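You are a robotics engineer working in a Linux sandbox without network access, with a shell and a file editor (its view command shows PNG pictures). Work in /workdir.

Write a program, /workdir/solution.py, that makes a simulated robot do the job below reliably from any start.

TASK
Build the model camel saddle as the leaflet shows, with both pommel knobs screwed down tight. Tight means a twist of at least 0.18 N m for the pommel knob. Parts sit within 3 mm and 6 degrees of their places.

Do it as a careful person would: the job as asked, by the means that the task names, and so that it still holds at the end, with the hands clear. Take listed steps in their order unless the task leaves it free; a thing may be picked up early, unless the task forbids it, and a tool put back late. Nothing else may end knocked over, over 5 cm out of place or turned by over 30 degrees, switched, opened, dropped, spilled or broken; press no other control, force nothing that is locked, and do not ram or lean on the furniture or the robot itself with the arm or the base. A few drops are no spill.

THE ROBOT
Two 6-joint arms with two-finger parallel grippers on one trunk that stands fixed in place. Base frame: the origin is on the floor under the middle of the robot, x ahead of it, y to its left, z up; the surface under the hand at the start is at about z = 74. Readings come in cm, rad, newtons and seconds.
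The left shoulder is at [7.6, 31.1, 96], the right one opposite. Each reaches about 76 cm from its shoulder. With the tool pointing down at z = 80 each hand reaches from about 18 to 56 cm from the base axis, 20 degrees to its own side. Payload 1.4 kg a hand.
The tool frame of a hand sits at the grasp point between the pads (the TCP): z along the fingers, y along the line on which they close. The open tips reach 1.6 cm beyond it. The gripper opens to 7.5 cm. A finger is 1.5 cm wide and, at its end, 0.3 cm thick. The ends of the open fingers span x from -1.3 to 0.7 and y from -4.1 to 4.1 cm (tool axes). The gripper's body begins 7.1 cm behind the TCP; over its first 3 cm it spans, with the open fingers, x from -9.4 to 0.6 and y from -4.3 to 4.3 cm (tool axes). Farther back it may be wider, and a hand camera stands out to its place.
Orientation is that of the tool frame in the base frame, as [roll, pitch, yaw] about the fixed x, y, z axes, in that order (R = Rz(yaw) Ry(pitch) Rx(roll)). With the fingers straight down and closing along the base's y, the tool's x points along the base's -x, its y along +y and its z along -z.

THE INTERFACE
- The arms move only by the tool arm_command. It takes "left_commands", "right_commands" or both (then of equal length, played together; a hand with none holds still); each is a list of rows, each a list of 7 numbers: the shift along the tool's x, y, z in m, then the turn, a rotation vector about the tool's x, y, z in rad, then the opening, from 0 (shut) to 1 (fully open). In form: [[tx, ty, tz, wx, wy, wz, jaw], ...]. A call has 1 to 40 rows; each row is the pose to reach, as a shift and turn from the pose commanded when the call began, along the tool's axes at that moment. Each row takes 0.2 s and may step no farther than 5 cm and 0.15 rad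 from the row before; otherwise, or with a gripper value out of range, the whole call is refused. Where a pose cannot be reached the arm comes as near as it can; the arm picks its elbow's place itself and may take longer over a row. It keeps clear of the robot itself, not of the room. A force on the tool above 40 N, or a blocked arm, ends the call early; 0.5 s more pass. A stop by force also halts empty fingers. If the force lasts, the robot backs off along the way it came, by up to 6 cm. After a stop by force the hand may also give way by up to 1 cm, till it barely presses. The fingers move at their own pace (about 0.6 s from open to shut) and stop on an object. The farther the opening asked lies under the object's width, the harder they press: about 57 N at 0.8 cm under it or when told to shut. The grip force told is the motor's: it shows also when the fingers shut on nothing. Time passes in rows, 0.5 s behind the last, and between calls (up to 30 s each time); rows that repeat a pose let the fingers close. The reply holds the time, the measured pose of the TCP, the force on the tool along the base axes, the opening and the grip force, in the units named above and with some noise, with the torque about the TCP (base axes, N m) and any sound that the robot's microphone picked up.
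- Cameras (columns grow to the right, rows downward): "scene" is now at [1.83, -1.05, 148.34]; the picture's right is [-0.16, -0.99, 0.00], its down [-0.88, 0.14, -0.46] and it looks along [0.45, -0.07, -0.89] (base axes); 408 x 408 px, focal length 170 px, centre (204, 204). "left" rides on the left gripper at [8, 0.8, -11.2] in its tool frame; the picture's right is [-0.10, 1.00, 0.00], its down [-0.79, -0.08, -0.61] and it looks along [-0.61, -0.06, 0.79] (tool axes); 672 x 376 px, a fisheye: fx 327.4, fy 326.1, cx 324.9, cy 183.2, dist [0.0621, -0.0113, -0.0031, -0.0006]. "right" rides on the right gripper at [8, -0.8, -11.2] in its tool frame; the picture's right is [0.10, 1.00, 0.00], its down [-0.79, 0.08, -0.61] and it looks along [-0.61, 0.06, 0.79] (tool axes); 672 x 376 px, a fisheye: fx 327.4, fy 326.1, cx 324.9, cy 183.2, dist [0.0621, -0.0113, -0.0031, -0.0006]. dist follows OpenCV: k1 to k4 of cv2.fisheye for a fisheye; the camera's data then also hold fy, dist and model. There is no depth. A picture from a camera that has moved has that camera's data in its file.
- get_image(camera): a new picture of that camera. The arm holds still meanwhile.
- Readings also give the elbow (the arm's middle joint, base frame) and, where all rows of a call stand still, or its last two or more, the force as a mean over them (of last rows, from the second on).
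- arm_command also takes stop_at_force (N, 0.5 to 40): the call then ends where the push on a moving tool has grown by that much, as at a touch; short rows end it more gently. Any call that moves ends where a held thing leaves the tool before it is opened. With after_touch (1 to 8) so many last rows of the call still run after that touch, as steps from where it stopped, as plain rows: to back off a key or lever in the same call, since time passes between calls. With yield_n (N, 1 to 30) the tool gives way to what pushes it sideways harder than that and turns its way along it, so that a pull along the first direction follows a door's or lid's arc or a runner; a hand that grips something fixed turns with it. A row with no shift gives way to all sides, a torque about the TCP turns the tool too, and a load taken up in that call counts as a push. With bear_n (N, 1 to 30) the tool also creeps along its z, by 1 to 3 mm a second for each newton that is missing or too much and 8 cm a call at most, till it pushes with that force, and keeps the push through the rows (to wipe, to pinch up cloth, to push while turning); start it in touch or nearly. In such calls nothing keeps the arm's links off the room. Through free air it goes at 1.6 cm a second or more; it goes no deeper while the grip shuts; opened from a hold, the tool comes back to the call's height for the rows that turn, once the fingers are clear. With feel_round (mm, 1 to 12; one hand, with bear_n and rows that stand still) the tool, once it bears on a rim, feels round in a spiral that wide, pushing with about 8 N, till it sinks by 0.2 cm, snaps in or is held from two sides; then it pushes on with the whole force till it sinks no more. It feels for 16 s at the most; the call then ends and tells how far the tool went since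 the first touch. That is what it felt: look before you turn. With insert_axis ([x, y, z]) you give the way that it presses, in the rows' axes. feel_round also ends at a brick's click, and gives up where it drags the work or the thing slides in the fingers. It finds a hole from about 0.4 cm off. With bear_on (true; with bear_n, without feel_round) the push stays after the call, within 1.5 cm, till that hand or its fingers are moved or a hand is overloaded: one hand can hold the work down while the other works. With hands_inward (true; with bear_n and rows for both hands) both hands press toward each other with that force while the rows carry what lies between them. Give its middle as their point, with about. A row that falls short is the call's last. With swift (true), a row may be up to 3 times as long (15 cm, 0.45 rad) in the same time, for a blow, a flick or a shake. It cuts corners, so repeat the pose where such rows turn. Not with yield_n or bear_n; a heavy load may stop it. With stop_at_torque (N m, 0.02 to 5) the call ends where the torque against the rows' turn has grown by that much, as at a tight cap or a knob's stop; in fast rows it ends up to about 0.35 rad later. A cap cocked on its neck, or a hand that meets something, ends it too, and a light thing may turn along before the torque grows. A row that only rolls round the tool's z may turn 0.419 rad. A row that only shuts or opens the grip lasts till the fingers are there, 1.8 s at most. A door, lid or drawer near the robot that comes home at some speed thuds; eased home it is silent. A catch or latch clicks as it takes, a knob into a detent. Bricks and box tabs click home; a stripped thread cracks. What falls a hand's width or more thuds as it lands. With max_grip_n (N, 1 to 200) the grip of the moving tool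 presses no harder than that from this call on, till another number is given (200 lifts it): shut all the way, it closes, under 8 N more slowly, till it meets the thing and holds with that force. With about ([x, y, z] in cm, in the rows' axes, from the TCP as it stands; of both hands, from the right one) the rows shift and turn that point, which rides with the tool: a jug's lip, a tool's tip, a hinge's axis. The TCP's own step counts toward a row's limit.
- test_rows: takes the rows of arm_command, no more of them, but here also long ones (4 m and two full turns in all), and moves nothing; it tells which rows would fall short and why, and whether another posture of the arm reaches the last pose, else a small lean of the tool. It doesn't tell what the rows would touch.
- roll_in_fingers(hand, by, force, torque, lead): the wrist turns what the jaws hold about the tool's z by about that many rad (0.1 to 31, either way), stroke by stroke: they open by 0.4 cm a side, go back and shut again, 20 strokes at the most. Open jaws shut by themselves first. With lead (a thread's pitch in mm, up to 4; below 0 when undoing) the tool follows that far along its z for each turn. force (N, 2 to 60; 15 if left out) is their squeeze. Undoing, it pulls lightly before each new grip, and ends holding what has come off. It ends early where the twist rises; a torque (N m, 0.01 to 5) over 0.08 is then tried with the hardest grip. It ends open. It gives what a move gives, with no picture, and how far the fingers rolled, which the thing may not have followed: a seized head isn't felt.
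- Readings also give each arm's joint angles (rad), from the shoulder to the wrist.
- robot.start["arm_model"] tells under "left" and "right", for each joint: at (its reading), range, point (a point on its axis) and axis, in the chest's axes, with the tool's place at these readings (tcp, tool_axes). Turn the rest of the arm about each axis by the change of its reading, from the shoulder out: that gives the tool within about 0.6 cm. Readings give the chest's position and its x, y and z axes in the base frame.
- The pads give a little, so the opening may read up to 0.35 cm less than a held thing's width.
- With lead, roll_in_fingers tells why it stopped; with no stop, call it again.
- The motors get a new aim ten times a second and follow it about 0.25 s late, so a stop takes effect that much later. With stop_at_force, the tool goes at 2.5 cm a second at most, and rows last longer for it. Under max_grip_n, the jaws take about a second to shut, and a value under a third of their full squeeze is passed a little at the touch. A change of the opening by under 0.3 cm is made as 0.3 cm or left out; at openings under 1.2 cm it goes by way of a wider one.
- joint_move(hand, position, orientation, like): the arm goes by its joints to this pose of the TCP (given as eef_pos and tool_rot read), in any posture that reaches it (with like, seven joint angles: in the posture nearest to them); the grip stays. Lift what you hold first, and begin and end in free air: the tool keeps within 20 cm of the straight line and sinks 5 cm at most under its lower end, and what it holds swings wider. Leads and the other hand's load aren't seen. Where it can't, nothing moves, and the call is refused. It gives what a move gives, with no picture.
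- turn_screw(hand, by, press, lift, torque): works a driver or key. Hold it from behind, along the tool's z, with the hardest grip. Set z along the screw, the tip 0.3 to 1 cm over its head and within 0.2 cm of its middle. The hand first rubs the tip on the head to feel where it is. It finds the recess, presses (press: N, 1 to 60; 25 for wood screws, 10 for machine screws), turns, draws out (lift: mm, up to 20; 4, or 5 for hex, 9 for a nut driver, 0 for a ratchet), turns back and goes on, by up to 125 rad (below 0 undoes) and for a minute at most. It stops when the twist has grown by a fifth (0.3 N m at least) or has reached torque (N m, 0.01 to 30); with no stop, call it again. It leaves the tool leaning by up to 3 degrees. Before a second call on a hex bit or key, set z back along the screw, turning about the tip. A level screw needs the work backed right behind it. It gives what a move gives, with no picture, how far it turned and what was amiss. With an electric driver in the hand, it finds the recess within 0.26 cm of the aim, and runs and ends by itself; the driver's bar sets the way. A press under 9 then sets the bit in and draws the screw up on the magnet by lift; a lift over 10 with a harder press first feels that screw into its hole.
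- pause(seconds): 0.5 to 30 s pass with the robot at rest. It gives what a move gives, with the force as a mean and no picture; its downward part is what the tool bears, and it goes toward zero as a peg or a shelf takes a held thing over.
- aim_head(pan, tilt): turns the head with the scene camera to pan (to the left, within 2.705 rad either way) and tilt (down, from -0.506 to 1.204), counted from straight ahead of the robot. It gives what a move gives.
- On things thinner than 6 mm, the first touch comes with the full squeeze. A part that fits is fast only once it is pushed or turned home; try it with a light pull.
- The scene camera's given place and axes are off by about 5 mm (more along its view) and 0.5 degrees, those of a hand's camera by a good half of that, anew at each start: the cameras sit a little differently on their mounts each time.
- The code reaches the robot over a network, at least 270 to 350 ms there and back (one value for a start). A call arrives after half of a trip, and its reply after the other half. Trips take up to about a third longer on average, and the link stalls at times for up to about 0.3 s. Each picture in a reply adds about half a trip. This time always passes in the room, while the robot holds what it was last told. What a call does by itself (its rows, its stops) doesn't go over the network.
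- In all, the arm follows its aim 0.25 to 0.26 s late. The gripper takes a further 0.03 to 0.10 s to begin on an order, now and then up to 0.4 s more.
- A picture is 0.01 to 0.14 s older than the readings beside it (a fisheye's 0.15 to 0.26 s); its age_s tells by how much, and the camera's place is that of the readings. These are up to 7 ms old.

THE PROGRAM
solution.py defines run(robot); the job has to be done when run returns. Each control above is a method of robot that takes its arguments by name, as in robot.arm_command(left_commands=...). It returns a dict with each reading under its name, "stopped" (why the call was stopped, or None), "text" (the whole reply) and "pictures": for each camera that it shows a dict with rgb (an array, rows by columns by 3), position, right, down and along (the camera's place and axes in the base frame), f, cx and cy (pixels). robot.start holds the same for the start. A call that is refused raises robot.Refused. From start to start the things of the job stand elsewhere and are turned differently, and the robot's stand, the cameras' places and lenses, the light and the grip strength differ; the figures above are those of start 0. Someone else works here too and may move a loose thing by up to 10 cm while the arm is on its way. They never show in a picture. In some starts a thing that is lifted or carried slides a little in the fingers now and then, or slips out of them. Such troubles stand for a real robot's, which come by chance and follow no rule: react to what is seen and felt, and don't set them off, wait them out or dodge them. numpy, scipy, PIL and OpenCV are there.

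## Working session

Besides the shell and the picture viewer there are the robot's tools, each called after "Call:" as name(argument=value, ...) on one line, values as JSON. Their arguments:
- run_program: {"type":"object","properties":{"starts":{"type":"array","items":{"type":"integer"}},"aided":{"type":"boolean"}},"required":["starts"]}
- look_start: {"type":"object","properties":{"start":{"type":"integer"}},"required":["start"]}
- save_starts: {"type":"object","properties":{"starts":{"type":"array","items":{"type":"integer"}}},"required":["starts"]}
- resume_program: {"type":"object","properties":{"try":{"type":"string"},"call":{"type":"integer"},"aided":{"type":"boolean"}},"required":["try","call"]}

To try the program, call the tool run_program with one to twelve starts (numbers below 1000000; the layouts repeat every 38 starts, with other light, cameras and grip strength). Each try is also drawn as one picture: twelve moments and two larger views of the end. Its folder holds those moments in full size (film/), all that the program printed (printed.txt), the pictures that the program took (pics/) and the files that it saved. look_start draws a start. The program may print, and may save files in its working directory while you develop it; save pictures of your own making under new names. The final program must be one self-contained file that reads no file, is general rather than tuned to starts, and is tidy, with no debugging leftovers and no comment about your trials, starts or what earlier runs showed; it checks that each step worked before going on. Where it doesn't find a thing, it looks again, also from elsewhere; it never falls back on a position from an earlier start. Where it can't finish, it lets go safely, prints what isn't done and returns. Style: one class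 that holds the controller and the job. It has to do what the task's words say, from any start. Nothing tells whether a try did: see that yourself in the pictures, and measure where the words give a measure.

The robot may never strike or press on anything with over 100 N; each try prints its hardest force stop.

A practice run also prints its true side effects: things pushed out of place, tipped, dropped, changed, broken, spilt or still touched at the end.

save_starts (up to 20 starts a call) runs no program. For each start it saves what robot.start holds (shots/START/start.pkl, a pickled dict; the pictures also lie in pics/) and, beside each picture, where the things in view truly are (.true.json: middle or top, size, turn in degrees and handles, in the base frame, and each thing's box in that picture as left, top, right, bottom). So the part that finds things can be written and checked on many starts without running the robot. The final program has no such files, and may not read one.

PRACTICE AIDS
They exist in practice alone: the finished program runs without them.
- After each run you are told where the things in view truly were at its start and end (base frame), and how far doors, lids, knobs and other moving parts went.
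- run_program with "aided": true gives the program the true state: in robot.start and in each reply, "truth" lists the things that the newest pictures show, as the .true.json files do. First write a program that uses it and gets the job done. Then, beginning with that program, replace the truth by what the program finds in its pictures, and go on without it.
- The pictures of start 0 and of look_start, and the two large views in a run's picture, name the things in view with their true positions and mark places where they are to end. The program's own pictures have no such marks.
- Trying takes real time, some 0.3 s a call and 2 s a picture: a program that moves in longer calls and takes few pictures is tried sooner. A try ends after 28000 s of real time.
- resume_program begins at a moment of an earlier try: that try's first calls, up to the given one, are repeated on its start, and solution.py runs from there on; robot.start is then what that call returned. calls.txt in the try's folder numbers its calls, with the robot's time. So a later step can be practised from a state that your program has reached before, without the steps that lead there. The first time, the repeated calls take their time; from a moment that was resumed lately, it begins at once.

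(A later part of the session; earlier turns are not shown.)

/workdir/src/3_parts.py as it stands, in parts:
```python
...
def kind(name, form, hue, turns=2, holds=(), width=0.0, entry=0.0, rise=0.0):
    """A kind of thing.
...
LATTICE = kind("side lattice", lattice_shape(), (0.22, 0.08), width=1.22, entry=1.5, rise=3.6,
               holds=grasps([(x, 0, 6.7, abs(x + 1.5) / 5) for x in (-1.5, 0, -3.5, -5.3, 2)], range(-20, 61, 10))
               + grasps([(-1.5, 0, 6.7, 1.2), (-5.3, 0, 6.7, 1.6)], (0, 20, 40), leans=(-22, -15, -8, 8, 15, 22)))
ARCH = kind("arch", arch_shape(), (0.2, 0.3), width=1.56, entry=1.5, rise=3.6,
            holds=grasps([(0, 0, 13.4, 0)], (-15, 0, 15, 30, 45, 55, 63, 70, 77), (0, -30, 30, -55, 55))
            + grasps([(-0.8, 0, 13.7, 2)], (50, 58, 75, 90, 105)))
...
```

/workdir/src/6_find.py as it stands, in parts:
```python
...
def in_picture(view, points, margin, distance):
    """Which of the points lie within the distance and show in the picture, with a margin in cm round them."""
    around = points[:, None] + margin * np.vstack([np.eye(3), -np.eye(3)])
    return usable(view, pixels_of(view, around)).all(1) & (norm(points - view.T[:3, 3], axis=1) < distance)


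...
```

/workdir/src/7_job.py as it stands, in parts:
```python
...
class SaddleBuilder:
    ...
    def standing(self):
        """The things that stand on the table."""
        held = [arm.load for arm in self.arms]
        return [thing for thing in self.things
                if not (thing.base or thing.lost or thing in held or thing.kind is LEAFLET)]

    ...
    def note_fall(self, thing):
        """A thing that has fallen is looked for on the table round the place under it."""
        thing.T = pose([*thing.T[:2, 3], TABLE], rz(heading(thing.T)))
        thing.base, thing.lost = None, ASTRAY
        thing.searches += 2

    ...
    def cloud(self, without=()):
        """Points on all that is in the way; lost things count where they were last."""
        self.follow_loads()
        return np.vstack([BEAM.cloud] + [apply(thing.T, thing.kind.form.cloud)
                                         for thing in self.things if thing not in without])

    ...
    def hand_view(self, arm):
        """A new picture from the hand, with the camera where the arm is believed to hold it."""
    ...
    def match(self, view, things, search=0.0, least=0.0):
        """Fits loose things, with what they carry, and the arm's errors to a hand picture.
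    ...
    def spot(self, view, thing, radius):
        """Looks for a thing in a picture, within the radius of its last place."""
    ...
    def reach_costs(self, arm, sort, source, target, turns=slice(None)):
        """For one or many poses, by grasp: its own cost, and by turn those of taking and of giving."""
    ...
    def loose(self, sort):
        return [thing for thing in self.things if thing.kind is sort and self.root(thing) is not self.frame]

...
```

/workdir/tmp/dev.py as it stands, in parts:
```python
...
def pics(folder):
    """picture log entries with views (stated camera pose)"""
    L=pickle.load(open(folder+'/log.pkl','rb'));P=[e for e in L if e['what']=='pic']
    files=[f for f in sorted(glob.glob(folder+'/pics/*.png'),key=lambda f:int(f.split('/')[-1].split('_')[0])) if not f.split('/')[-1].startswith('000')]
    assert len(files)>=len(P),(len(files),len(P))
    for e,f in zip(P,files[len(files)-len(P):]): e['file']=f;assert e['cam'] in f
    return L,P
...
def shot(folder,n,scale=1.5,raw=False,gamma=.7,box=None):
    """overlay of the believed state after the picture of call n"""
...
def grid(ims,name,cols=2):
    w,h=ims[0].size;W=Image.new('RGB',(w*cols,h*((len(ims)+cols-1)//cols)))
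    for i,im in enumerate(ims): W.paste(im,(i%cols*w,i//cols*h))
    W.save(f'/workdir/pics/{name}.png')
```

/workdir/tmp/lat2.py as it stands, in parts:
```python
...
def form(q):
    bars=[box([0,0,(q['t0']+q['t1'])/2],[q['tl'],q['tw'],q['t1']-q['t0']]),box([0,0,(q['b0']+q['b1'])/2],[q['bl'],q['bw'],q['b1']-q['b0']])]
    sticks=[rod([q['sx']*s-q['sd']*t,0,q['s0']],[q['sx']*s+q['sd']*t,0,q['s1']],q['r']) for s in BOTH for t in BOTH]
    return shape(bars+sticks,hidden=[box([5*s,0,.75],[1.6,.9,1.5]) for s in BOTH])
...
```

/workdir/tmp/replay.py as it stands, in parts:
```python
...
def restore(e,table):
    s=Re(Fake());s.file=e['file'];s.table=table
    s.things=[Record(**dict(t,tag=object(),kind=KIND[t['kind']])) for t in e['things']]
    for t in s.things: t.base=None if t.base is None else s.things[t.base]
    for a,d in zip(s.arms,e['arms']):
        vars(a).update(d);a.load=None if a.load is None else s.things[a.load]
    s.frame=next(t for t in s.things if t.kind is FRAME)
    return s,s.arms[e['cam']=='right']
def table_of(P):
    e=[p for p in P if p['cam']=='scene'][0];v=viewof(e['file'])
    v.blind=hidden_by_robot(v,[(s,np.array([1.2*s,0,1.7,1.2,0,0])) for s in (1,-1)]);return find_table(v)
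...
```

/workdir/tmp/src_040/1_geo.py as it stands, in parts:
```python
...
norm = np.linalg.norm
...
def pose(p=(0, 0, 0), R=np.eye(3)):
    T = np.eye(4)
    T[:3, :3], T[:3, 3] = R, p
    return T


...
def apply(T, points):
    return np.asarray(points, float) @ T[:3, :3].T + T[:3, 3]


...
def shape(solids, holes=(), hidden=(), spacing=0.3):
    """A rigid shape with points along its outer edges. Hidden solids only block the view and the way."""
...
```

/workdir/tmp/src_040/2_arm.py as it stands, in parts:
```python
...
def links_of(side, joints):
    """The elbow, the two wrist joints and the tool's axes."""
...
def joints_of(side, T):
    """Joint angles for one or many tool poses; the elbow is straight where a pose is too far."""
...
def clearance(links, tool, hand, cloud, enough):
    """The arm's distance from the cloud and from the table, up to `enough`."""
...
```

Call:
run_program(starts=[646,647,649,650,653,656,657,662,663,668], aided=true)

```text
start 646: the program ran to its end; ended at 566 s after 262 calls; force stops 0; side effects: none; picture: runs/041_start646/film.png
truly, at the start (base frame, cm): saddle frame middle [40.3, 3.3, 75.2], turned 144.0 degrees; saddle arch middle [46.4, 27.7, 83.3], turned -88.0 degrees; side lattice middle [48.1, -23.7, 78.7], turned -93.0 degrees; pommel collar middle [31.1, 32.3, 75.5], turned 114.0 degrees; saddle arch middle [46.6, 21.3, 83.3], turned -88.0 degrees; side lattice middle [54.1, -24.0, 78.7], turned -93.0 degrees; pommel collar middle [58.8, 34.5, 75.5], turned 44.0 degrees; saddle seat middle [33.0, -35.6, 75.3], turned -131.0 degrees; pommel knob middle [61.1, -29.1, 75.5], turned 164.0 degrees; pommel knob middle [37.9, -17.0, 75.5], turned -143.0 degrees; arch rack middle [46.5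, 24.5, 75.3], turned -88.0 degrees; lattice rack middle [51.1, -23.8, 75.3], turned -93.0 degrees
truly, at the end (base frame, cm): saddle frame middle [28.6, 1.8, 75.2], turned 90.0 degrees; saddle arch middle [73.9, 36.1, 74.9], turned -40.0 degrees; side lattice middle [22.6, 1.8, 78.6], turned -91.0 degrees; pommel collar middle [31.1, 32.3, 75.5], turned 114.0 degrees; saddle arch middle [28.5, -7.0, 83.2], turned -91.0 degrees; side lattice middle [34.6, 1.7, 78.6], turned 90.0 degrees; pommel collar middle [58.8, 34.5, 75.5], turned 44.0 degrees; saddle seat middle [33.0, -35.6, 75.3], turned -131.0 degrees; pommel knob middle [61.1, -29.1, 75.5], turned 164.0 degrees; pommel knob middle [37.9, -17.0, 75.5], turned -143.0 degrees
trouble: dropped by the harness
trouble: dropped by the harness
trouble: no arm can bring the arch
trouble: no arm can bring the arch
trouble: no arm can bring the arch
trouble: no arm can bring the arch
trouble: no arm can bring the arch
trouble: no arm can bring the arch
trouble: no arm can bring the arch
not done: fit the arch

start 647: the program ran to its end; ended at 728 s after 420 calls; force stops 0; side effects: none; picture: runs/041_start647/film.png
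truly, at the start (base frame, cm): saddle frame middle [31.5, 4.6, 75.2], turned -169.0 degrees; saddle arch middle [48.8, 35.7, 83.3], turned -79.0 degrees; side lattice middle [43.1, -20.1, 78.7], turned -94.0 degrees; pommel collar middle [49.6, 8.1, 75.5], turned 131.0 degrees; saddle arch middle [50.0, 29.4, 83.3], turned -79.0 degrees; side lattice middle [49.1, -20.6, 78.7], turned -94.0 degrees; pommel collar middle [29.4, 19.9, 75.5], turned 116.0 degrees; saddle seat middle [28.2, -22.4, 75.3], turned 110.0 degrees; pommel knob middle [47.5, -42.7, 75.5], turned -19.0 degrees; pommel knob middle [48.9, -33.1, 75.5], turned 100.0 degrees; arch rack middle [49.4, 32.6, 75.3], turned -79.0 degrees; lattice rack middle [46.1, -20.4, 75.3], turned -94.0 degrees
truly, at the end (base frame, cm): saddle frame middle [28.8, 3.2, 75.2], turned -90.0 degrees; saddle arch middle [28.9, -5.6, 83.2], turned 90.0 degrees; side lattice middle [34.8, 3.2, 78.6], turned -90.0 degrees; pommel collar middle [49.6, 8.1, 75.5], turned 131.0 degrees; saddle arch middle [28.8, 12.0, 83.2], turned 90.0 degrees; side lattice middle [22.8, 3.2, 78.6], turned -90.0 degrees; pommel collar middle [29.4, 19.9, 75.5], turned 116.0 degrees; saddle seat middle [28.2, -22.4, 75.3], turned 110.0 degrees; pommel knob middle [47.5, -42.7, 75.5], turned -19.0 degrees; pommel knob middle [48.9, -33.1, 75.5], turned 100.0 degrees
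trouble: dropped by the harness
trouble: dropped by the harness
The saddle is built and both knobs are tight.

start 649: the program ran to its end; ended at 374 s after 144 calls; force stops 0; side effects: none; picture: runs/041_start649/film.png
truly, at the start (base frame, cm): saddle frame middle [33.5, -0.8, 75.2], turned 2.0 degrees; saddle arch middle [47.8, 22.3, 83.3], turned -98.0 degrees; side lattice middle [47.2, -21.7, 78.7], turned -80.0 degrees; pommel collar middle [31.9, 33.3, 75.5], turned 143.0 degrees; saddle arch middle [47.0, 16.0, 83.3], turned -98.0 degrees; side lattice middle [53.1, -20.6, 78.7], turned -80.0 degrees; pommel collar middle [39.5, 34.7, 75.5], turned -151.0 degrees; saddle seat middle [24.7, -24.2, 75.3], turned -122.0 degrees; pommel knob middle [35.1, -39.1, 75.5], turned -45.0 degrees; pommel knob middle [38.6, -30.4, 75.5], turned 58.0 degrees; arch rack middle [47.4, 19.2, 75.3], turned -98.0 degrees; lattice rack middle [50.2, -21.2, 75.3], turned -80.0 degrees; leaflet middle [70.2, 8.5, 87.3], turned -96.0 degrees
truly, at the end (base frame, cm): saddle frame middle [30.9, 0.2, 75.2], turned 75.0 degrees; saddle arch middle [47.8, 22.3, 83.3], turned -98.0 degrees; side lattice middle [36.2, -23.8, 74.6], turned -80.0 degrees; pommel collar middle [31.9, 33.3, 75.5], turned 143.0 degrees; saddle arch middle [47.0, 16.0, 83.3], turned -98.0 degrees; side lattice middle [55.9, -18.2, 76.5], turned -80.0 degrees; pommel collar middle [39.5, 34.7, 75.5], turned -151.0 degrees; saddle seat middle [24.7, -24.2, 75.3], turned -122.0 degrees; pommel knob middle [35.1, -39.1, 75.5], turned -45.0 degrees; pommel knob middle [38.6, -30.4, 75.5], turned 58.0 degrees
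trouble: dropped by the harness
trouble: not found: side lattice
trouble: dropped by the harness
trouble: no arm can bring the side lattice
trouble: no arm can bring the side lattice
trouble: no arm can bring the side lattice
trouble: no arm can bring the side lattice
not done: fit the side lattice, fit the side lattice, fit the arch, fit the arch

start 650: the program ran to its end; ended at 691 s after 340 calls; force stops 0; side effects: none; picture: runs/041_start650/film.png
truly, at the start (base frame, cm): saddle frame middle [41.8, 6.1, 75.2], turned -73.0 degrees; saddle arch middle [47.0, 39.9, 83.3], turned -108.0 degrees; side lattice middle [45.1, -18.1, 78.7], turned -90.0 degrees; pommel collar middle [47.7, 49.1, 75.5], turned -79.0 degrees; saddle arch middle [45.0, 33.8, 83.3], turned -108.0 degrees; side lattice middle [51.1, -18.1, 78.7], turned -90.0 degrees; pommel collar middle [27.5, 7.3, 75.5], turned 144.0 degrees; saddle seat middle [29.9, -25.7, 75.3], turned -24.0 degrees; pommel knob middle [31.3, -36.4, 75.5], turned 66.0 degrees; pommel knob middle [61.2, -16.2, 75.5], turned 62.0 degrees; arch rack middle [46.0, 36.8, 75.3], turned -108.0 degrees; lattice rack middle [48.1, -18.1, 75.3], turned -90.0 degrees
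truly, at the end (base frame, cm): saddle frame middle [28.8, -0.4, 75.2], turned -90.0 degrees; saddle arch middle [55.8, 40.8, 75.9], turned -2.0 degrees; side lattice middle [22.8, -0.4, 78.6], turned -90.0 degrees; pommel collar middle [47.7, 49.1, 75.5], turned -79.0 degrees; saddle arch middle [28.8, 8.4, 83.2], turned 91.0 degrees; side lattice middle [34.8, -0.4, 78.6], turned -89.0 degrees; pommel collar middle [31.7, 27.6, 75.5], turned -170.0 degrees; saddle seat middle [29.9, -25.7, 75.3], turned -24.0 degrees; pommel knob middle [31.3, -36.4, 75.5], turned 66.0 degrees; pommel knob middle [61.2, -16.2, 75.5], turned 62.0 degrees; arch rack middle [46.0, 36.8, 75.3], turned -108.0 degrees
trouble: dropped by the harness
trouble: dropped by the harness
trouble: no arm can bring the arch
trouble: no arm can bring the arch
trouble: no arm can bring the arch
trouble: no arm can bring the arch
trouble: no arm can bring the arch
trouble: no arm can bring the arch
not done: fit the arch

start 653: the program ran to its end; ended at 711 s after 374 calls; force stops 0; side effects: none; picture: runs/041_start653/film.png
truly, at the start (base frame, cm): saddle frame middle [38.4, 21.0, 75.2], turned 0.0 degrees; saddle arch middle [41.7, 41.8, 83.3], turned -99.0 degrees; side lattice middle [41.7, -6.0, 78.7], turned -99.0 degrees; pommel collar middle [21.4, 23.5, 75.5], turned -38.0 degrees; saddle arch middle [40.8, 35.5, 83.3], turned -99.0 degrees; side lattice middle [47.6, -7.0, 78.7], turned -99.0 degrees; pommel collar middle [22.4, 42.5, 75.5], turned -48.0 degrees; saddle seat middle [23.7, -12.2, 75.3], turned -76.0 degrees; pommel knob middle [48.8, -22.0, 75.5], turned -75.0 degrees; pommel knob middle [69.7, -5.2, 75.5], turned -4.0 degrees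; arch rack middle [41.3, 38.7, 75.3], turned -99.0 degrees; lattice rack middle [44.7, -6.5, 75.3], turned -99.0 degrees
truly, at the end (base frame, cm): saddle frame middle [33.9, 9.0, 75.2], turned -120.0 degrees; saddle arch middle [29.5, 1.5, 83.2], turned -120.0 degrees; side lattice middle [28.7, 12.1, 78.6], turned -120.0 degrees; pommel collar middle [21.4, 23.5, 75.5], turned -38.0 degrees; saddle arch middle [38.4, 16.6, 83.2], turned -120.0 degrees; side lattice middle [39.1, 6.0, 78.6], turned -120.0 degrees; pommel collar middle [22.4, 42.5, 75.5], turned -48.0 degrees; saddle seat middle [23.7, -12.2, 75.3], turned -76.0 degrees; pommel knob middle [48.8, -22.0, 75.5], turned -75.0 degrees; pommel knob middle [69.7, -5.2, 75.5], turned -4.0 degrees; arch rack middle [41.2, 38.6, 75.3], turned -99.0 degrees
trouble: dropped by the harness
trouble: dropped by the harness
The saddle is built and both knobs are tight.

start 656: the program ran to its end; ended at 526 s after 239 calls; force stops 0; side effects: none; picture: runs/041_start656/film.png
truly, at the start (base frame, cm): saddle frame middle [33.7, -2.3, 75.2], turned -173.0 degrees; saddle arch middle [45.1, 20.4, 83.3], turned -66.0 degrees; side lattice middle [53.0, -19.7, 78.7], turned -97.0 degrees; pommel collar middle [37.5, 34.4, 75.5], turned -153.0 degrees; saddle arch middle [47.7, 14.5, 83.3], turned -66.0 degrees; side lattice middle [58.9, -20.4, 78.7], turned -97.0 degrees; pommel collar middle [23.7, 16.3, 75.5], turned 58.0 degrees; saddle seat middle [37.6, -23.5, 75.3], turned -29.0 degrees; pommel knob middle [38.8, -35.6, 75.5], turned 38.0 degrees; pommel knob middle [65.6, -40.5, 75.5], turned 77.0 degrees; arch rack middle [46.4, 17.5, 75.3], turned -66.0 degrees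; lattice rack middle [56.0, -20.0, 75.3], turned -97.0 degrees
truly, at the end (base frame, cm): saddle frame middle [29.2, 0.2, 75.2], turned -91.0 degrees; saddle arch middle [45.1, 20.4, 83.3], turned -66.0 degrees; side lattice middle [46.7, -16.1, 74.6], turned -90.0 degrees; pommel collar middle [37.5, 34.4, 75.5], turned -153.0 degrees; saddle arch middle [47.7, 14.5, 83.3], turned -66.0 degrees; side lattice middle [35.2, 0.1, 78.6], turned -92.0 degrees; pommel collar middle [23.7, 16.3, 75.5], turned 58.0 degrees; saddle seat middle [37.6, -23.6, 75.3], turned -30.0 degrees; pommel knob middle [38.8, -35.6, 75.5], turned 38.0 degrees; pommel knob middle [65.6, -40.5, 75.5], turned 77.0 degrees
trouble: dropped by the harness
trouble: dropped by the harness
trouble: no arm can bring the side lattice
trouble: no arm can bring the side lattice
trouble: no arm can bring the side lattice
trouble: no arm can bring the side lattice
trouble: the side lattice is not where it was
trouble: the side lattice is not where it was
trouble: the side lattice is not where it was
not done: fit the side lattice, fit the arch, fit the arch

start 657: the program ran to its end; ended at 821 s after 406 calls; force stops 0; side effects: none; picture: runs/041_start657/film.png
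truly, at the start (base frame, cm): saddle frame middle [34.2, 17.3, 75.2], turned -165.0 degrees; saddle arch middle [47.4, 39.7, 83.3], turned -87.0 degrees; side lattice middle [41.7, -14.4, 78.7], turned -90.0 degrees; pommel collar middle [28.2, 31.4, 75.5], turned 44.0 degrees; saddle arch middle [47.7, 33.3, 83.3], turned -87.0 degrees; side lattice middle [47.7, -14.4, 78.7], turned -90.0 degrees; pommel collar middle [54.9, 18.7, 75.5], turned 170.0 degrees; saddle seat middle [34.0, -35.6, 75.3], turned -114.0 degrees; pommel knob middle [31.9, -9.3, 75.5], turned -172.0 degrees; pommel knob middle [45.9, 1.9, 75.5], turned -98.0 degrees; arch rack middle [47.5, 36.5, 75.3], turned -87.0 degrees; lattice rack middle [44.7, -14.4, 75.3], turned -90.0 degrees
truly, at the end (base frame, cm): saddle frame middle [34.2, 17.3, 75.2], turned -165.0 degrees; saddle arch middle [42.8, 19.5, 83.2], turned -165.0 degrees; side lattice middle [32.7, 23.1, 78.6], turned 14.0 degrees; pommel collar middle [28.2, 31.4, 75.5], turned 44.0 degrees; saddle arch middle [25.7, 15.0, 83.2], turned 15.0 degrees; side lattice middle [35.7, 11.4, 78.6], turned -165.0 degrees; pommel collar middle [55.5, 16.1, 75.5], turned -154.0 degrees; saddle seat middle [34.0, -35.6, 75.3], turned -114.0 degrees; pommel knob middle [31.9, -9.3, 75.5], turned -172.0 degrees; pommel knob middle [45.9, 1.9, 75.5], turned -98.0 degrees; arch rack middle [47.5, 36.5, 75.3], turned -87.0 degrees
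trouble: dropped by the harness
trouble: dropped by the harness
trouble: dropped by the harness
trouble: dropped by the harness
trouble: no arm can bring the arch
trouble: no arm can bring the arch
trouble: no arm can bring the arch
The saddle is built and both knobs are tight.

start 662: the program ran to its end; ended at 576 s after 263 calls; force stops 0; side effects: none; picture: runs/041_start662/film.png
truly, at the start (base frame, cm): saddle frame middle [40.1, 10.2, 75.2], turned -10.0 degrees; saddle arch middle [44.9, 41.4, 83.3], turned -75.0 degrees; side lattice middle [47.1, -17.3, 78.7], turned -87.0 degrees; pommel collar middle [31.9, 45.3, 75.5], turned -70.0 degrees; saddle arch middle [46.6, 35.3, 83.3], turned -75.0 degrees; side lattice middle [53.1, -17.0, 78.7], turned -87.0 degrees; pommel collar middle [51.1, 25.4, 75.5], turned -160.0 degrees; saddle seat middle [33.3, -24.1, 75.3], turned 127.0 degrees; pommel knob middle [56.2, -31.2, 75.5], turned 27.0 degrees; pommel knob middle [40.8, -3.3, 75.5], turned -166.0 degrees; arch rack middle [45.8, 38.3, 75.3], turned -75.0 degrees; lattice rack middle [50.1, -17.1, 75.3], turned -87.0 degrees; leaflet middle [69.4, 4.1, 87.3], turned -97.0 degrees
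truly, at the end (base frame, cm): saddle frame middle [34.0, 9.2, 75.2], turned -120.0 degrees; saddle arch middle [44.8, 26.0, 75.8], turned 54.0 degrees; side lattice middle [28.8, 12.2, 78.6], turned -120.0 degrees; pommel collar middle [31.9, 45.3, 75.5], turned -70.0 degrees; saddle arch middle [29.6, 1.6, 83.2], turned -120.0 degrees; side lattice middle [39.2, 6.2, 78.6], turned -120.0 degrees; pommel collar middle [51.1, 25.4, 75.5], turned -161.0 degrees; saddle seat middle [33.3, -24.1, 75.3], turned 127.0 degrees; pommel knob middle [56.2, -31.2, 75.5], turned 27.0 degrees; pommel knob middle [40.8, -3.3, 75.5], turned -166.0 degrees; arch rack middle [45.8, 38.3, 75.3], turned -74.0 degrees
trouble: dropped by the harness
trouble: dropped by the harness
trouble: no arm can bring the arch
trouble: no arm can bring the arch
trouble: no arm can bring the arch
trouble: no arm can bring the arch
trouble: no arm can bring the arch
trouble: no arm can bring the arch
not done: fit the arch

start 663: the program ran to its end; ended at 656 s after 329 calls; force stops 0; side effects: none; picture: runs/041_start663/film.png
truly, at the start (base frame, cm): saddle frame middle [38.9, 14.2, 75.2], turned 27.0 degrees; saddle arch middle [45.0, 43.3, 83.3], turned -96.0 degrees; side lattice middle [48.0, -9.5, 78.7], turned -90.0 degrees; pommel collar middle [30.8, 43.1, 75.5], turned 110.0 degrees; saddle arch middle [44.3, 36.9, 83.3], turned -96.0 degrees; side lattice middle [54.0, -9.5, 78.7], turned -90.0 degrees; pommel collar middle [22.1, 45.4, 75.5], turned 69.0 degrees; saddle seat middle [29.3, -16.2, 75.3], turned -102.0 degrees; pommel knob middle [39.7, -7.4, 75.5], turned 160.0 degrees; arch rack middle [44.6, 40.1, 75.3], turned -96.0 degrees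; lattice rack middle [51.0, -9.5, 75.3], turned -90.0 degrees
truly, at the end (base frame, cm): saddle frame middle [31.4, 14.5, 75.2], turned -92.0 degrees; saddle arch middle [31.1, 5.8, 83.2], turned 88.0 degrees; side lattice middle [25.4, 14.7, 78.6], turned -92.0 degrees; pommel collar middle [30.8, 43.1, 75.5], turned 110.0 degrees; saddle arch middle [31.8, 23.3, 83.2], turned 88.0 degrees; side lattice middle [37.4, 14.3, 78.6], turned -92.0 degrees; pommel collar middle [22.1, 45.4, 75.5], turned 69.0 degrees; saddle seat middle [29.3, -16.2, 75.3], turned -102.0 degrees; pommel knob middle [39.7, -7.4, 75.5], turned 160.0 degrees; pommel knob middle [59.8, -10.6, 75.5], turned 153.0 degrees; arch rack middle [45.0, 39.7, 75.3], turned -99.0 degrees
trouble: dropped by the harness
trouble: dropped by the harness
trouble: no arm can bring the arch
The saddle is built and both knobs are tight.

start 668: the program ran to its end; ended at 531 s after 188 calls; force stops 0; side effects: none; picture: runs/041_start668/film.png
truly, at the start (base frame, cm): saddle frame middle [42.8, 5.2, 75.2], turned 175.0 degrees; saddle arch middle [34.8, 30.9, 83.3], turned -58.0 degrees; side lattice middle [54.6, -13.0, 78.7], turned -92.0 degrees; pommel collar middle [54.7, 22.7, 75.5], turned 11.0 degrees; saddle arch middle [38.2, 25.4, 83.3], turned -58.0 degrees; side lattice middle [60.6, -13.3, 78.7], turned -92.0 degrees; pommel collar middle [41.2, 46.7, 75.5], turned -20.0 degrees; saddle seat middle [40.3, -19.2, 75.3], turned 42.0 degrees; pommel knob middle [25.4, -20.3, 75.5], turned 36.0 degrees; pommel knob middle [65.0, -36.7, 75.5], turned 7.0 degrees; arch rack middle [36.5, 28.2, 75.3], turned -58.0 degrees
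truly, at the end (base frame, cm): saddle frame middle [29.6, 0.3, 75.2], turned 91.0 degrees; saddle arch middle [34.8, 30.9, 83.3], turned -58.0 degrees; side lattice middle [49.3, -11.5, 76.2], turned -80.0 degrees; pommel collar middle [54.7, 22.7, 75.5], turned 11.0 degrees; saddle arch middle [38.2, 25.4, 83.3], turned -58.0 degrees; side lattice middle [53.5, -10.0, 77.6], turned -92.0 degrees; pommel collar middle [41.2, 46.7, 75.5], turned -20.0 degrees; saddle seat middle [40.3, -19.2, 75.3], turned 42.0 degrees; pommel knob middle [25.4, -20.3, 75.5], turned 36.0 degrees; pommel knob middle [65.0, -36.7, 75.5], turned 7.0 degrees; arch rack middle [36.5, 28.2, 75.3], turned -58.0 degrees
trouble: dropped by the harness
trouble: dropped by the harness
trouble: not found: side lattice
trouble: no arm can bring the side lattice
trouble: no arm can bring the side lattice
trouble: no arm can bring the side lattice
trouble: no arm can bring the side lattice
not done: fit the side lattice, fit the side lattice, fit the arch, fit the arch
```

```bash
cd /workdir && for s in 646 647 649 650 653 656 657 662 663 668; do echo "== $s"; grep "DROPPED\|spot\|PICK . \(side\|arch\)\|INSERT" runs/041_start$s/notes.txt | awk '/DROPPED/{d=1;n=0} /spot/{n++; if(n>3) next} d' | sed 's/side lattice/lat/; s/ at \[.*\] pitch/ p/' | cut -c1-110; done
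```

```text
== 646
[167] DROPPED arch row 3
[169]   spot False [57.9 26.4 82.3] tilt 0 true ([46.6, 21.3, 83.3], -88.0, 0) 4s
[173]   spot True [72.1 36.3 76.5] tilt 94 true ([73.9, 36.1, 74.9], -40.0, 90) 4s
[179] PICK l arch [47. 22.] p 0 yaw 0 cost 0.4
[197] DROPPED arch row 2
[199]   spot True [48.6 22.2 84.8] tilt 0 true ([48.3, 21.3, 84.9], -90.0, 0) 3s
[206] PICK l arch [49. 22.] p 15 yaw 0 cost 1.3
[210]   spot True [48.6 22.1 84.9] tilt 1 true ([48.3, 21.3, 84.9], -90.0, 0) 3s
[251]   spot False [73.3 36.9 75.3] tilt 91 true ([73.9, 36.1, 74.9], -40.0, 90) 0s
== 647
[268] DROPPED arch row 2
[270]   spot False [49.9 41.9 82.3] tilt 0 true ([47.2, 44.7, 76.1], 107.0, 101) 3s
[274]   spot False [49.9 41.9 82.3] tilt 0 true ([47.2, 44.7, 76.1], 107.0, 101) 4s
[277]   spot True [47.3 44.4 76.2] tilt 99 true ([47.2, 44.7, 76.1], 107.0, 101) 3s
[283] PICK l arch [50. 29.] p 0 yaw 0 cost 0.4
[303] DROPPED arch row 1
[305]   spot True [50.2 29.4 83.3] tilt 0 true ([50.0, 29.5, 83.3], -79.0, 0) 3s
[312] PICK l arch [50. 29.] p 0 yaw 180 cost 0.6
[316]   spot False [50.2 29.4 83.3] tilt 0 true ([50.0, 29.5, 83.3], -79.0, 0) 3s
[352] PICK l arch [49. 36.] p 75 yaw 0 cost 6.6
[356]   spot True [47.4 44.5 76.1] tilt 101 true ([47.2, 44.7, 76.1], 107.0, 101) 1s
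[382] PICK l arch [48. 16.] p 15 yaw 0 cost 0.3
== 649
[75] DROPPED lat row 2
[77]   spot False [ 41.3 -11.2  77.6] tilt 0 true ([36.2, -23.8, 74.6], -80.0, 90) 2s
[80]   spot False [ 41.3 -11.2  77.6] tilt 0 true ([36.2, -23.8, 74.6], -80.0, 90) 4s
[86]   spot False [ 41.3 -11.2  77.6] tilt 0 true ([36.2, -23.8, 74.6], -80.0, 90) 4s
[102] PICK r lat [ 54. -21.] p 10 yaw 0 cost 0.4
[123] DROPPED lat row 2
[126]   spot False [ 45.1 -10.7  77.6] tilt 0 true ([55.9, -18.2, 76.5], -80.0, 122) 4s
[132]   spot True [ 57.5 -19.4  75.5] tilt 121 true ([55.9, -18.2, 76.5], -80.0, 122) 4s
== 650
[252] DROPPED arch row 1
[256]   spot True [45.1 34.  83.6] tilt 0 true ([44.9, 33.8, 83.3], -109.0, 0) 4s
[262] PICK l arch [45. 34.] p 0 yaw 0 cost 0.2
[265]   spot True [45.2 34.1 83.4] tilt 0 true ([44.9, 33.8, 83.3], -109.0, 0) 3s
[298] PICK l arch [47. 40.] p 15 yaw 0 cost 0.4
[317] DROPPED arch row 3
[319]   spot True [56.1 40.8 75.9] tilt 100 true ([55.8, 40.8, 75.9], -2.0, 100) 3s
[330]   spot False [56.1 40.8 76. ] tilt 100 true ([55.8, 40.8, 75.9], -2.0, 100) 3s
[333]   spot False [56.1 40.8 76. ] tilt 100 true ([55.8, 40.8, 75.9], -2.0, 100) 3s
== 653
[189] DROPPED arch row 3
[191]   spot True [46.5 33.6 83.6] tilt 12 true ([46.0, 33.9, 83.5], -102.0, 13) 3s
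[197] PICK l arch [42. 42.] p 0 yaw 0 cost 0.3
[215] DROPPED arch row 2
[217]   spot False [51.7 49.  82.3] tilt 0 true ([44.7, 52.1, 74.9], 68.0, 90) 3s
[220]   spot True [45.3 51.9 74.8] tilt 90 true ([44.7, 52.1, 74.9], 68.0, 90) 3s
[226] PICK l arch [45. 34.] p 30 yaw -125 cost 1.7
[229]   spot True [46.3 33.8 83.8] tilt 12 true ([46.0, 33.9, 83.5], -102.0, 13) 2s
[301] INSERT tries 3 true-believed [-0.18 -0.15 -0.21] yaw 0.1 tilt 0/0.3
[301] PICK l arch [44. 44.] p 90 yaw 0 cost 10.2
[329] PICK r arch [ 40. -32.] p 0 yaw 0 cost 0.2
== 656
[92] DROPPED lat row 2
[94]   spot False [44.  -9.8 77.6] tilt 0 true ([46.7, -16.1, 74.6], -90.0, 90) 4s
[100]   spot True [ 46.1 -15.6  74.4] tilt 88 true ([46.7, -16.1, 74.6], -90.0, 90) 4s
[106] PICK r lat [ 60. -20.] p 30 yaw 0 cost 1.3
[112]   spot True [ 47.9 -16.   74.5] tilt 90 true ([46.7, -16.1, 74.6], -90.0, 90) 4s
[135] DROPPED lat row 1
[138]   spot False [ 53.5 -10.8  77.6] tilt 0 true ([46.7, -16.1, 74.6], -90.0, 90) 1s
[141]   spot True [ 60.  -19.5  78.7] tilt 1 true ([58.9, -20.3, 78.8], -97.0, 0) 4s
[147] PICK r lat [ 60. -20.] p 30 yaw 0 cost 1.6
[151]   spot True [ 60.3 -19.3  78.8] tilt 4 true ([58.9, -20.3, 78.8], -97.0, 0) 4s
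[207] INSERT tries 2 true-believed [ 0.12  0.04 -0.18] yaw -0.3 tilt 1/0.1
[217] PICK r lat [ 44. -16.] p 8 yaw 0 cost 2.7
[223] PICK r lat [ 44. -15.] p 0 yaw 0 cost 1.5
[229] PICK l lat [ 44. -21.] p 20 yaw 180 cost 1.1
== 657
[73] DROPPED lat row 2
[75]   spot False [48.  -7.5 77.6] tilt 0 true ([47.6, -14.3, 78.8], -90.0, 0) 3s
[81]   spot True [ 47.4 -14.9  78.3] tilt 1 true ([47.6, -14.3, 78.8], -90.0, 0) 4s
[87] PICK r lat [ 48. -15.] p 20 yaw 180 cost 0.6
[92]   spot True [ 47.5 -14.2  79.3] tilt 4 true ([47.6, -14.3, 78.8], -90.0, 0) 4s
[129] PICK l lat [ 41. -14.] p 30 yaw 180 cost 1.2
[154] DROPPED lat row 2
[156]   spot False [ 41.4 -11.1  77.6] tilt 0 true ([41.6, -14.4, 78.8], -90.0, 0) 3s
[162]   spot True [ 41.5 -14.5  78.7] tilt 0 true ([41.6, -14.4, 78.8], -90.0, 0) 4s
[168] PICK l lat [ 42. -14.] p 30 yaw 0 cost 1.2
[174]   spot True [ 41.5 -15.   78.7] tilt 4 true ([41.6, -14.4, 78.8], -90.0, 0) 3s
[207] PICK l arch [47. 40.] p 0 yaw 0 cost 0.2
[225] DROPPED arch row 2
[227]   spot True [48.6 39.8 85.1] tilt 0 true ([48.7, 39.9, 84.9], -89.0, 0) 3s
[234] PICK l arch [47. 33.] p 0 yaw 180 cost 0.2
[252] DROPPED arch row 3
[254]   spot True [51.2 21.8 76. ] tilt 98 true ([51.5, 21.7, 75.8], 134.0, 99) 4s
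[260] PICK l arch [48. 40.] p 15 yaw 180 cost 0.8
[264]   spot True [48.5 40.1 84.8] tilt 0 true ([48.7, 39.9, 84.9], -89.0, 0) 3s
[305] PICK l arch [51. 30.] p 105 yaw 180 cost 27.6
[309]   spot False [51.2 21.8 76. ] tilt 98 true ([51.5, 21.7, 75.8], 134.0, 99) 0s
[339] PICK r arch [ 48. -32.] p 15 yaw 55 cost 1.6
[403] INSERT tries 2 true-believed [ 0.12  0.18 -0.23] yaw 0.3 tilt 0/0.1
== 662
[153] DROPPED arch row 1
[155]   spot False [49.2 26.5 82.3] tilt 0 true ([46.7, 35.3, 83.3], -74.0, 0) 1s
[159]   spot False [49.2 26.5 82.3] tilt 0 true ([46.7, 35.3, 83.3], -74.0, 0) 4s
[164]   spot False [49.2 26.5 82.3] tilt 0 true ([46.7, 35.3, 83.3], -74.0, 0) 3s
[176] PICK l arch [47. 35.] p 0 yaw 0 cost 0.3
[217] PICK l arch [45. 41.] p 0 yaw 0 cost 0.3
[238] DROPPED arch row 3
[241]   spot False [43.1 27.9 82.3] tilt 0 true ([44.8, 26.0, 75.8], 54.0, 98) 3s
[245]   spot True [44.5 25.8 76.2] tilt 99 true ([44.8, 26.0, 75.8], 54.0, 98) 4s
[256]   spot False [44.7 25.9 76. ] tilt 99 true ([44.8, 26.0, 75.8], 54.0, 98) 3s
== 663
[172] DROPPED arch row 3
[175]   spot False [45.5 30.4 82.3] tilt 0 true ([48.7, 37.9, 77.5], -95.0, 90) 4s
[178]   spot True [48.6 38.3 77.7] tilt 90 true ([48.7, 37.9, 77.5], -95.0, 90) 4s
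[184] PICK l arch [45. 44.] p 0 yaw 0 cost 0.3
[203] DROPPED arch row 1
[206]   spot True [45.1 43.7 83.4] tilt 0 true ([45.1, 43.3, 83.3], -97.0, 0) 4s
[209] PICK l arch [45. 44.] p 0 yaw 0 cost 0.5
[213]   spot True [45.1 43.8 83.4] tilt 0 true ([45.1, 43.3, 83.3], -97.0, 0) 3s
[257] PICK l arch [42. 34.] p 105 yaw 180 cost 17.8
[261]   spot False [48.6 38.3 77.7] tilt 90 true ([48.6, 37.9, 77.5], -96.0, 90) 0s
[287] PICK l arch [ 36. -32.] p 55 yaw 30 cost 6.7
== 668
[92] DROPPED lat row 2
[95]   spot False [49.2 -9.1 77.6] tilt 0 true ([49.3, -11.5, 76.3], -80.0, 87) 4s
[98]   spot False [49.2 -9.1 77.6] tilt 0 true ([49.3, -11.5, 76.3], -80.0, 87) 4s
[103]   spot True [ 51.8 -14.8  75.2] tilt 115 true ([49.3, -11.5, 76.3], -80.0, 87) 4s
[109] PICK r lat [ 60. -14.] p 60 yaw 0 cost 3.0
[132] DROPPED lat row 3
[134]   spot False [49.  -8.7 77.6] tilt 0 true ([49.3, -11.5, 76.2], -80.0, 88) 1s
[140]   spot False [49.  -8.7 77.6] tilt 0 true ([49.3, -11.5, 76.2], -80.0, 88) 4s
[146]   spot False [49.  -8.7 77.6] tilt 0 true ([49.3, -11.5, 76.2], -80.0, 88) 4s
```

```bash
cd /workdir && sed -n '/^def shape/,/^def [a-z_]*(/p' src/1_geo.py | head -40; python3 - <<'E'
exec(open('/workdir/tmp/dev.py').read())
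grid([shot('/workdir/runs/041_start%d'%s,n,1.0) for s,n in ((649,80),(649,86),(649,132),(656,100),(668,103),(668,140))],'lying')
E
```

```text
def shape(solids, holes=(), hidden=(), spacing=0.3):
    """A rigid shape with points along its outer edges. Hidden solids only block the view and the way."""
    rows = []
    for a, b, n1, n2, kind in [edge for piece in solids for edge in piece.edges] + list(holes):
        length = norm(b - a)
        count = max(1, int(round(length / spacing)))
        if length > 0.12:
            for t in (np.arange(count) + 0.5) / count:
                rows.append(np.r_[a + t * (b - a), (b - a) / length, n1, n2, kind, length / count])
    rows = np.array(rows)
    P, N1, N2 = rows[:, :3], rows[:, 6:9], rows[:, 9:12]
    keep = np.ones(len(rows), bool)
    for piece in solids:
        for n, m in ((N1, N2), (N2, N1)):
            inward = unit(m - n * (m * n).sum(1, keepdims=True))
            keep &= (depth_in(piece, P + 0.02 * n - 0.01 * inward) < 0.005) | (rows[:, 12] == 2)
    rows = rows[keep]
    solids = list(solids) + list(hidden)
    return Record(solids=solids, P=rows[:, :3], along=rows[:, 3:6], N1=rows[:, 6:9], N2=rows[:, 9:12],
                  kind=rows[:, 12].astype(int), length=rows[:, 13], cloud=cloud_of(solids, 2.5 * spacing),
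                  hull=solid(np.vstack([piece.corners for piece in solids])), dark=True)


def first_hit(eye, points, bodies):
```

View /workdir/pics/lying.png

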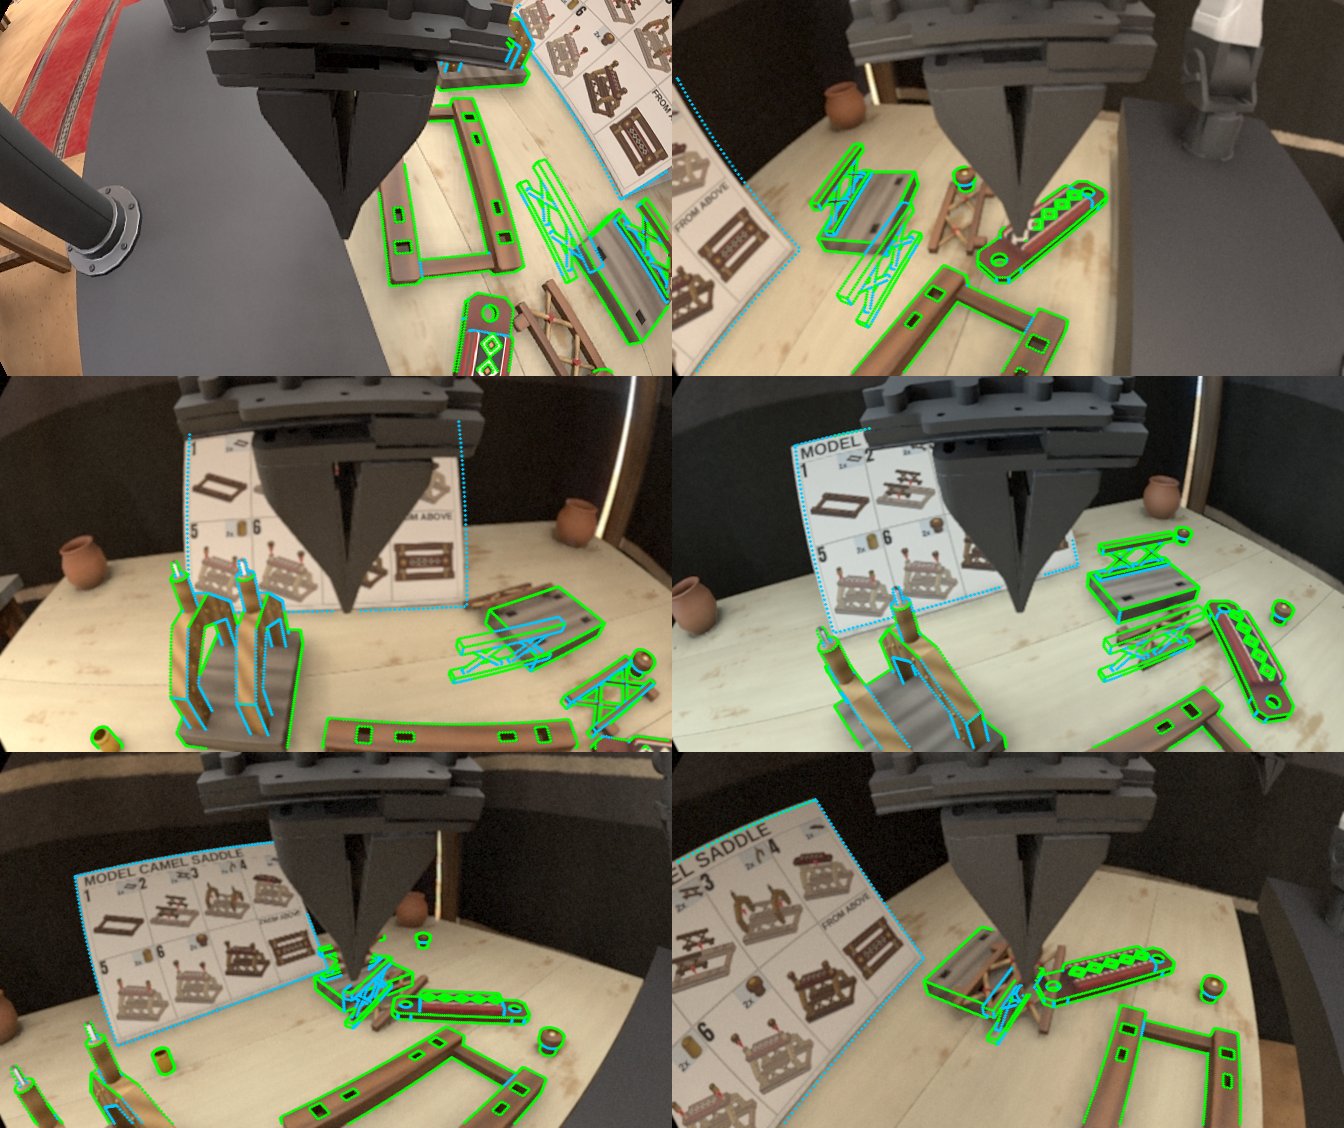

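```bash
cd /workdir && cat > tmp/flat.py <<'E'
exec(open('tmp/replay.py').read().split("if __name__")[0])
if sys.argv[1]=='t':
    LATTICE.form=shape(LATTICE.form.solids)
for st,n0,n1 in ((649,76,101),(649,125,145),(656,93,113),(656,215,235),(668,94,115),(657,74,93),(657,155,175)):
    L,P=pics(f'runs/041_start{st}');tab=table_of(P);out=[]
    for e in P:
        if not n0<e['n']<n1: continue
        s,arm=restore(e,tab)
        c=[t for t in s.loose(LATTICE) if not t.base and t is not arm.load]
        tr=[t for t in e['truth'] or [] if t['name']=='side lattice' and (t['tilt']>20 or st==657)]
        if st==649 and n0>100: tr=[t for t in tr if t['centre'][0]>50];c=sorted(c,key=lambda t:-t.T[0,3])
        if not c or not tr: continue
        t=c[0];tr=min(tr,key=lambda q:norm(q['centre']-t.T[:3,3]));t.T=pose(tr['centre']);s.note_fall(t);t.searches+=1
        v=s.hand_view(arm);s.match(v,s.standing(),6);s.spot(v,t,14)
        vis=in_picture(v,np.array([tr['centre']]),3,60)[0]
        d=apply(t.T,t.kind.form.hull.middle)-tr['centre']
        out.append(f"{e['n']}{'+' if vis else '-'}:"+('none' if t.lost else f"{d.round(1)} t{np.degrees(np.arccos(t.T[2,2])):.0f}/{tr['tilt']} z{np.degrees(np.arctan2(t.T[1,2],t.T[0,2])):.0f}"))
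    print(st,' '.join(out),flush=True)
E
export OMP_NUM_THREADS=1; python3 tmp/flat.py h > tmp/o1.txt & python3 tmp/flat.py t > tmp/o2.txt; wait; cat tmp/o1.txt; echo; cat tmp/o2.txt
cat > tmp/r650.py <<'E'
exec(open('tmp/replay.py').read().split("if __name__")[0])
for st,n in ((650,999),(662,999),(657,304),(663,256)):
    L,P=pics(f'runs/041_start{st}');s,arm=restore([e for e in P if e['n']<=n][-1],table_of(P));s.site=s.frame.T
    t=min(s.loose(ARCH),key=lambda t:t.T[2,2]);cloud=s.cloud([t]);print(st,t.T[:3,3],t.T[:3,2])
    o=[]
    for arm in s.arms:
        r=s.reach_costs(arm,ARCH,t.T,t.T)
        for i,j in zip(*np.where(np.isfinite(r.first))):
            T=t.T@ARCH.takes[i][j];G=ARCH.takes[i][0]
            room=clearance(links_of(arm.side,joints_of(arm.side,T))[0],T,ARCH.hand,cloud,5)
            if room>-.9: o.append(f"{arm.name[0]} p{np.degrees(np.arccos(-G[2,2])):.0f} x{G[0,3]:.1f} j{j} r{room:.1f} c{r.first[i,j]:.1f};")
    print(' '.join(o))
E
python3 tmp/r650.py
```

```text
649 77-:none 80+:[ 0.6 -0.1 -0. ] t91/90 z9 86+:none 89+:[ 0.5  0.4 -0. ] t90/90 z10 92+:none 94+:none 97-:none
649 126-:none 132+:none 135+:none 138+:[ 2.7 -4.4 -2.1] t123/122 z13
656 94-:none 100+:[-0.6  0.5 -0.2] t88/90 z1 103+:[-0.5  0.4 -0.2] t89/90 z1 106+:[-0.5  0.4 -0.2] t88/90 z1 112+:[1.2 0.4 0.3] t90/90 z-178
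656 217+:[-4.6 -0.   4.4] t28/90 z-171 221+:[-3.7  1.   5.3] t14/90 z-161 223+:[-3.7  1.   5.2] t14/90 z-162 227+:[-2.6 -3.6  3.5] t17/90 z106 229+:[-2.7 -4.2  4.3] t18/90 z107
668 95+:none 98+:none 103+:none 106+:none 109+:none
657 75-:none 81+:none 84+:[ 0.5 -0.9 -0.9] t3/0 z142 87-:none 92+:none
657 156-:none 162+:none 165+:none 168+:none 174-:none

649 77-:none 80+:[ 0.6 -0.1  0. ] t91/90 z9 86+:none 89+:[ 0.5  0.2 -0. ] t97/90 z9 92+:[ 0.5 -0.   0. ] t92/90 z10 94+:[ 0.5 -0.1  0. ] t91/90 z10 97-:none
649 126-:none 132+:[ 1.6 -1.2 -1. ] t122/122 z9 135+:none 138+:[ 2.7 -4.3 -2.1] t123/122 z13
656 94-:none 100+:[-4.8  2.7  4.4] t31/90 z-167 103+:[-0.5  0.4 -0.2] t89/90 z1 106+:[-5.3  2.5  4.6] t35/90 z-170 112+:[1.3 0.3 0.4] t91/90 z-178
656 217+:[-4.6 -0.   4.4] t28/90 z-171 221+:[-3.7  1.   5.3] t14/90 z-161 223+:[-3.7  1.   5.3] t14/90 z-162 227+:[-2.6 -3.6  3.5] t17/90 z106 229+:[-2.7 -4.4  4.4] t17/90 z108
668 95+:none 98+:none 103+:none 106+:none 109+:none
657 75-:none 81+:none 84+:[ 0.5 -0.9 -0.9] t3/0 z142 87-:none 92+:none
657 156-:none 162+:none 165+:none 168+:none 174-:none
650 [50.61 35.13 76.92] [ 0.69  0.71 -0.16]

662 [43.05 34.26 77.58] [ 0.13 -0.98 -0.13]
l p105 x-0.8 j0 r0.1 c0.1;
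657 [51.29 29.81 77.2 ] [-0.05 -0.99 -0.14]
l p105 x-0.8 j0 r-0.1 c0.4;
663 [42.   33.55 77.55] [0.81 0.58 0.  ]
l p105 x-0.8 j0 r0.2 c0.0;
```

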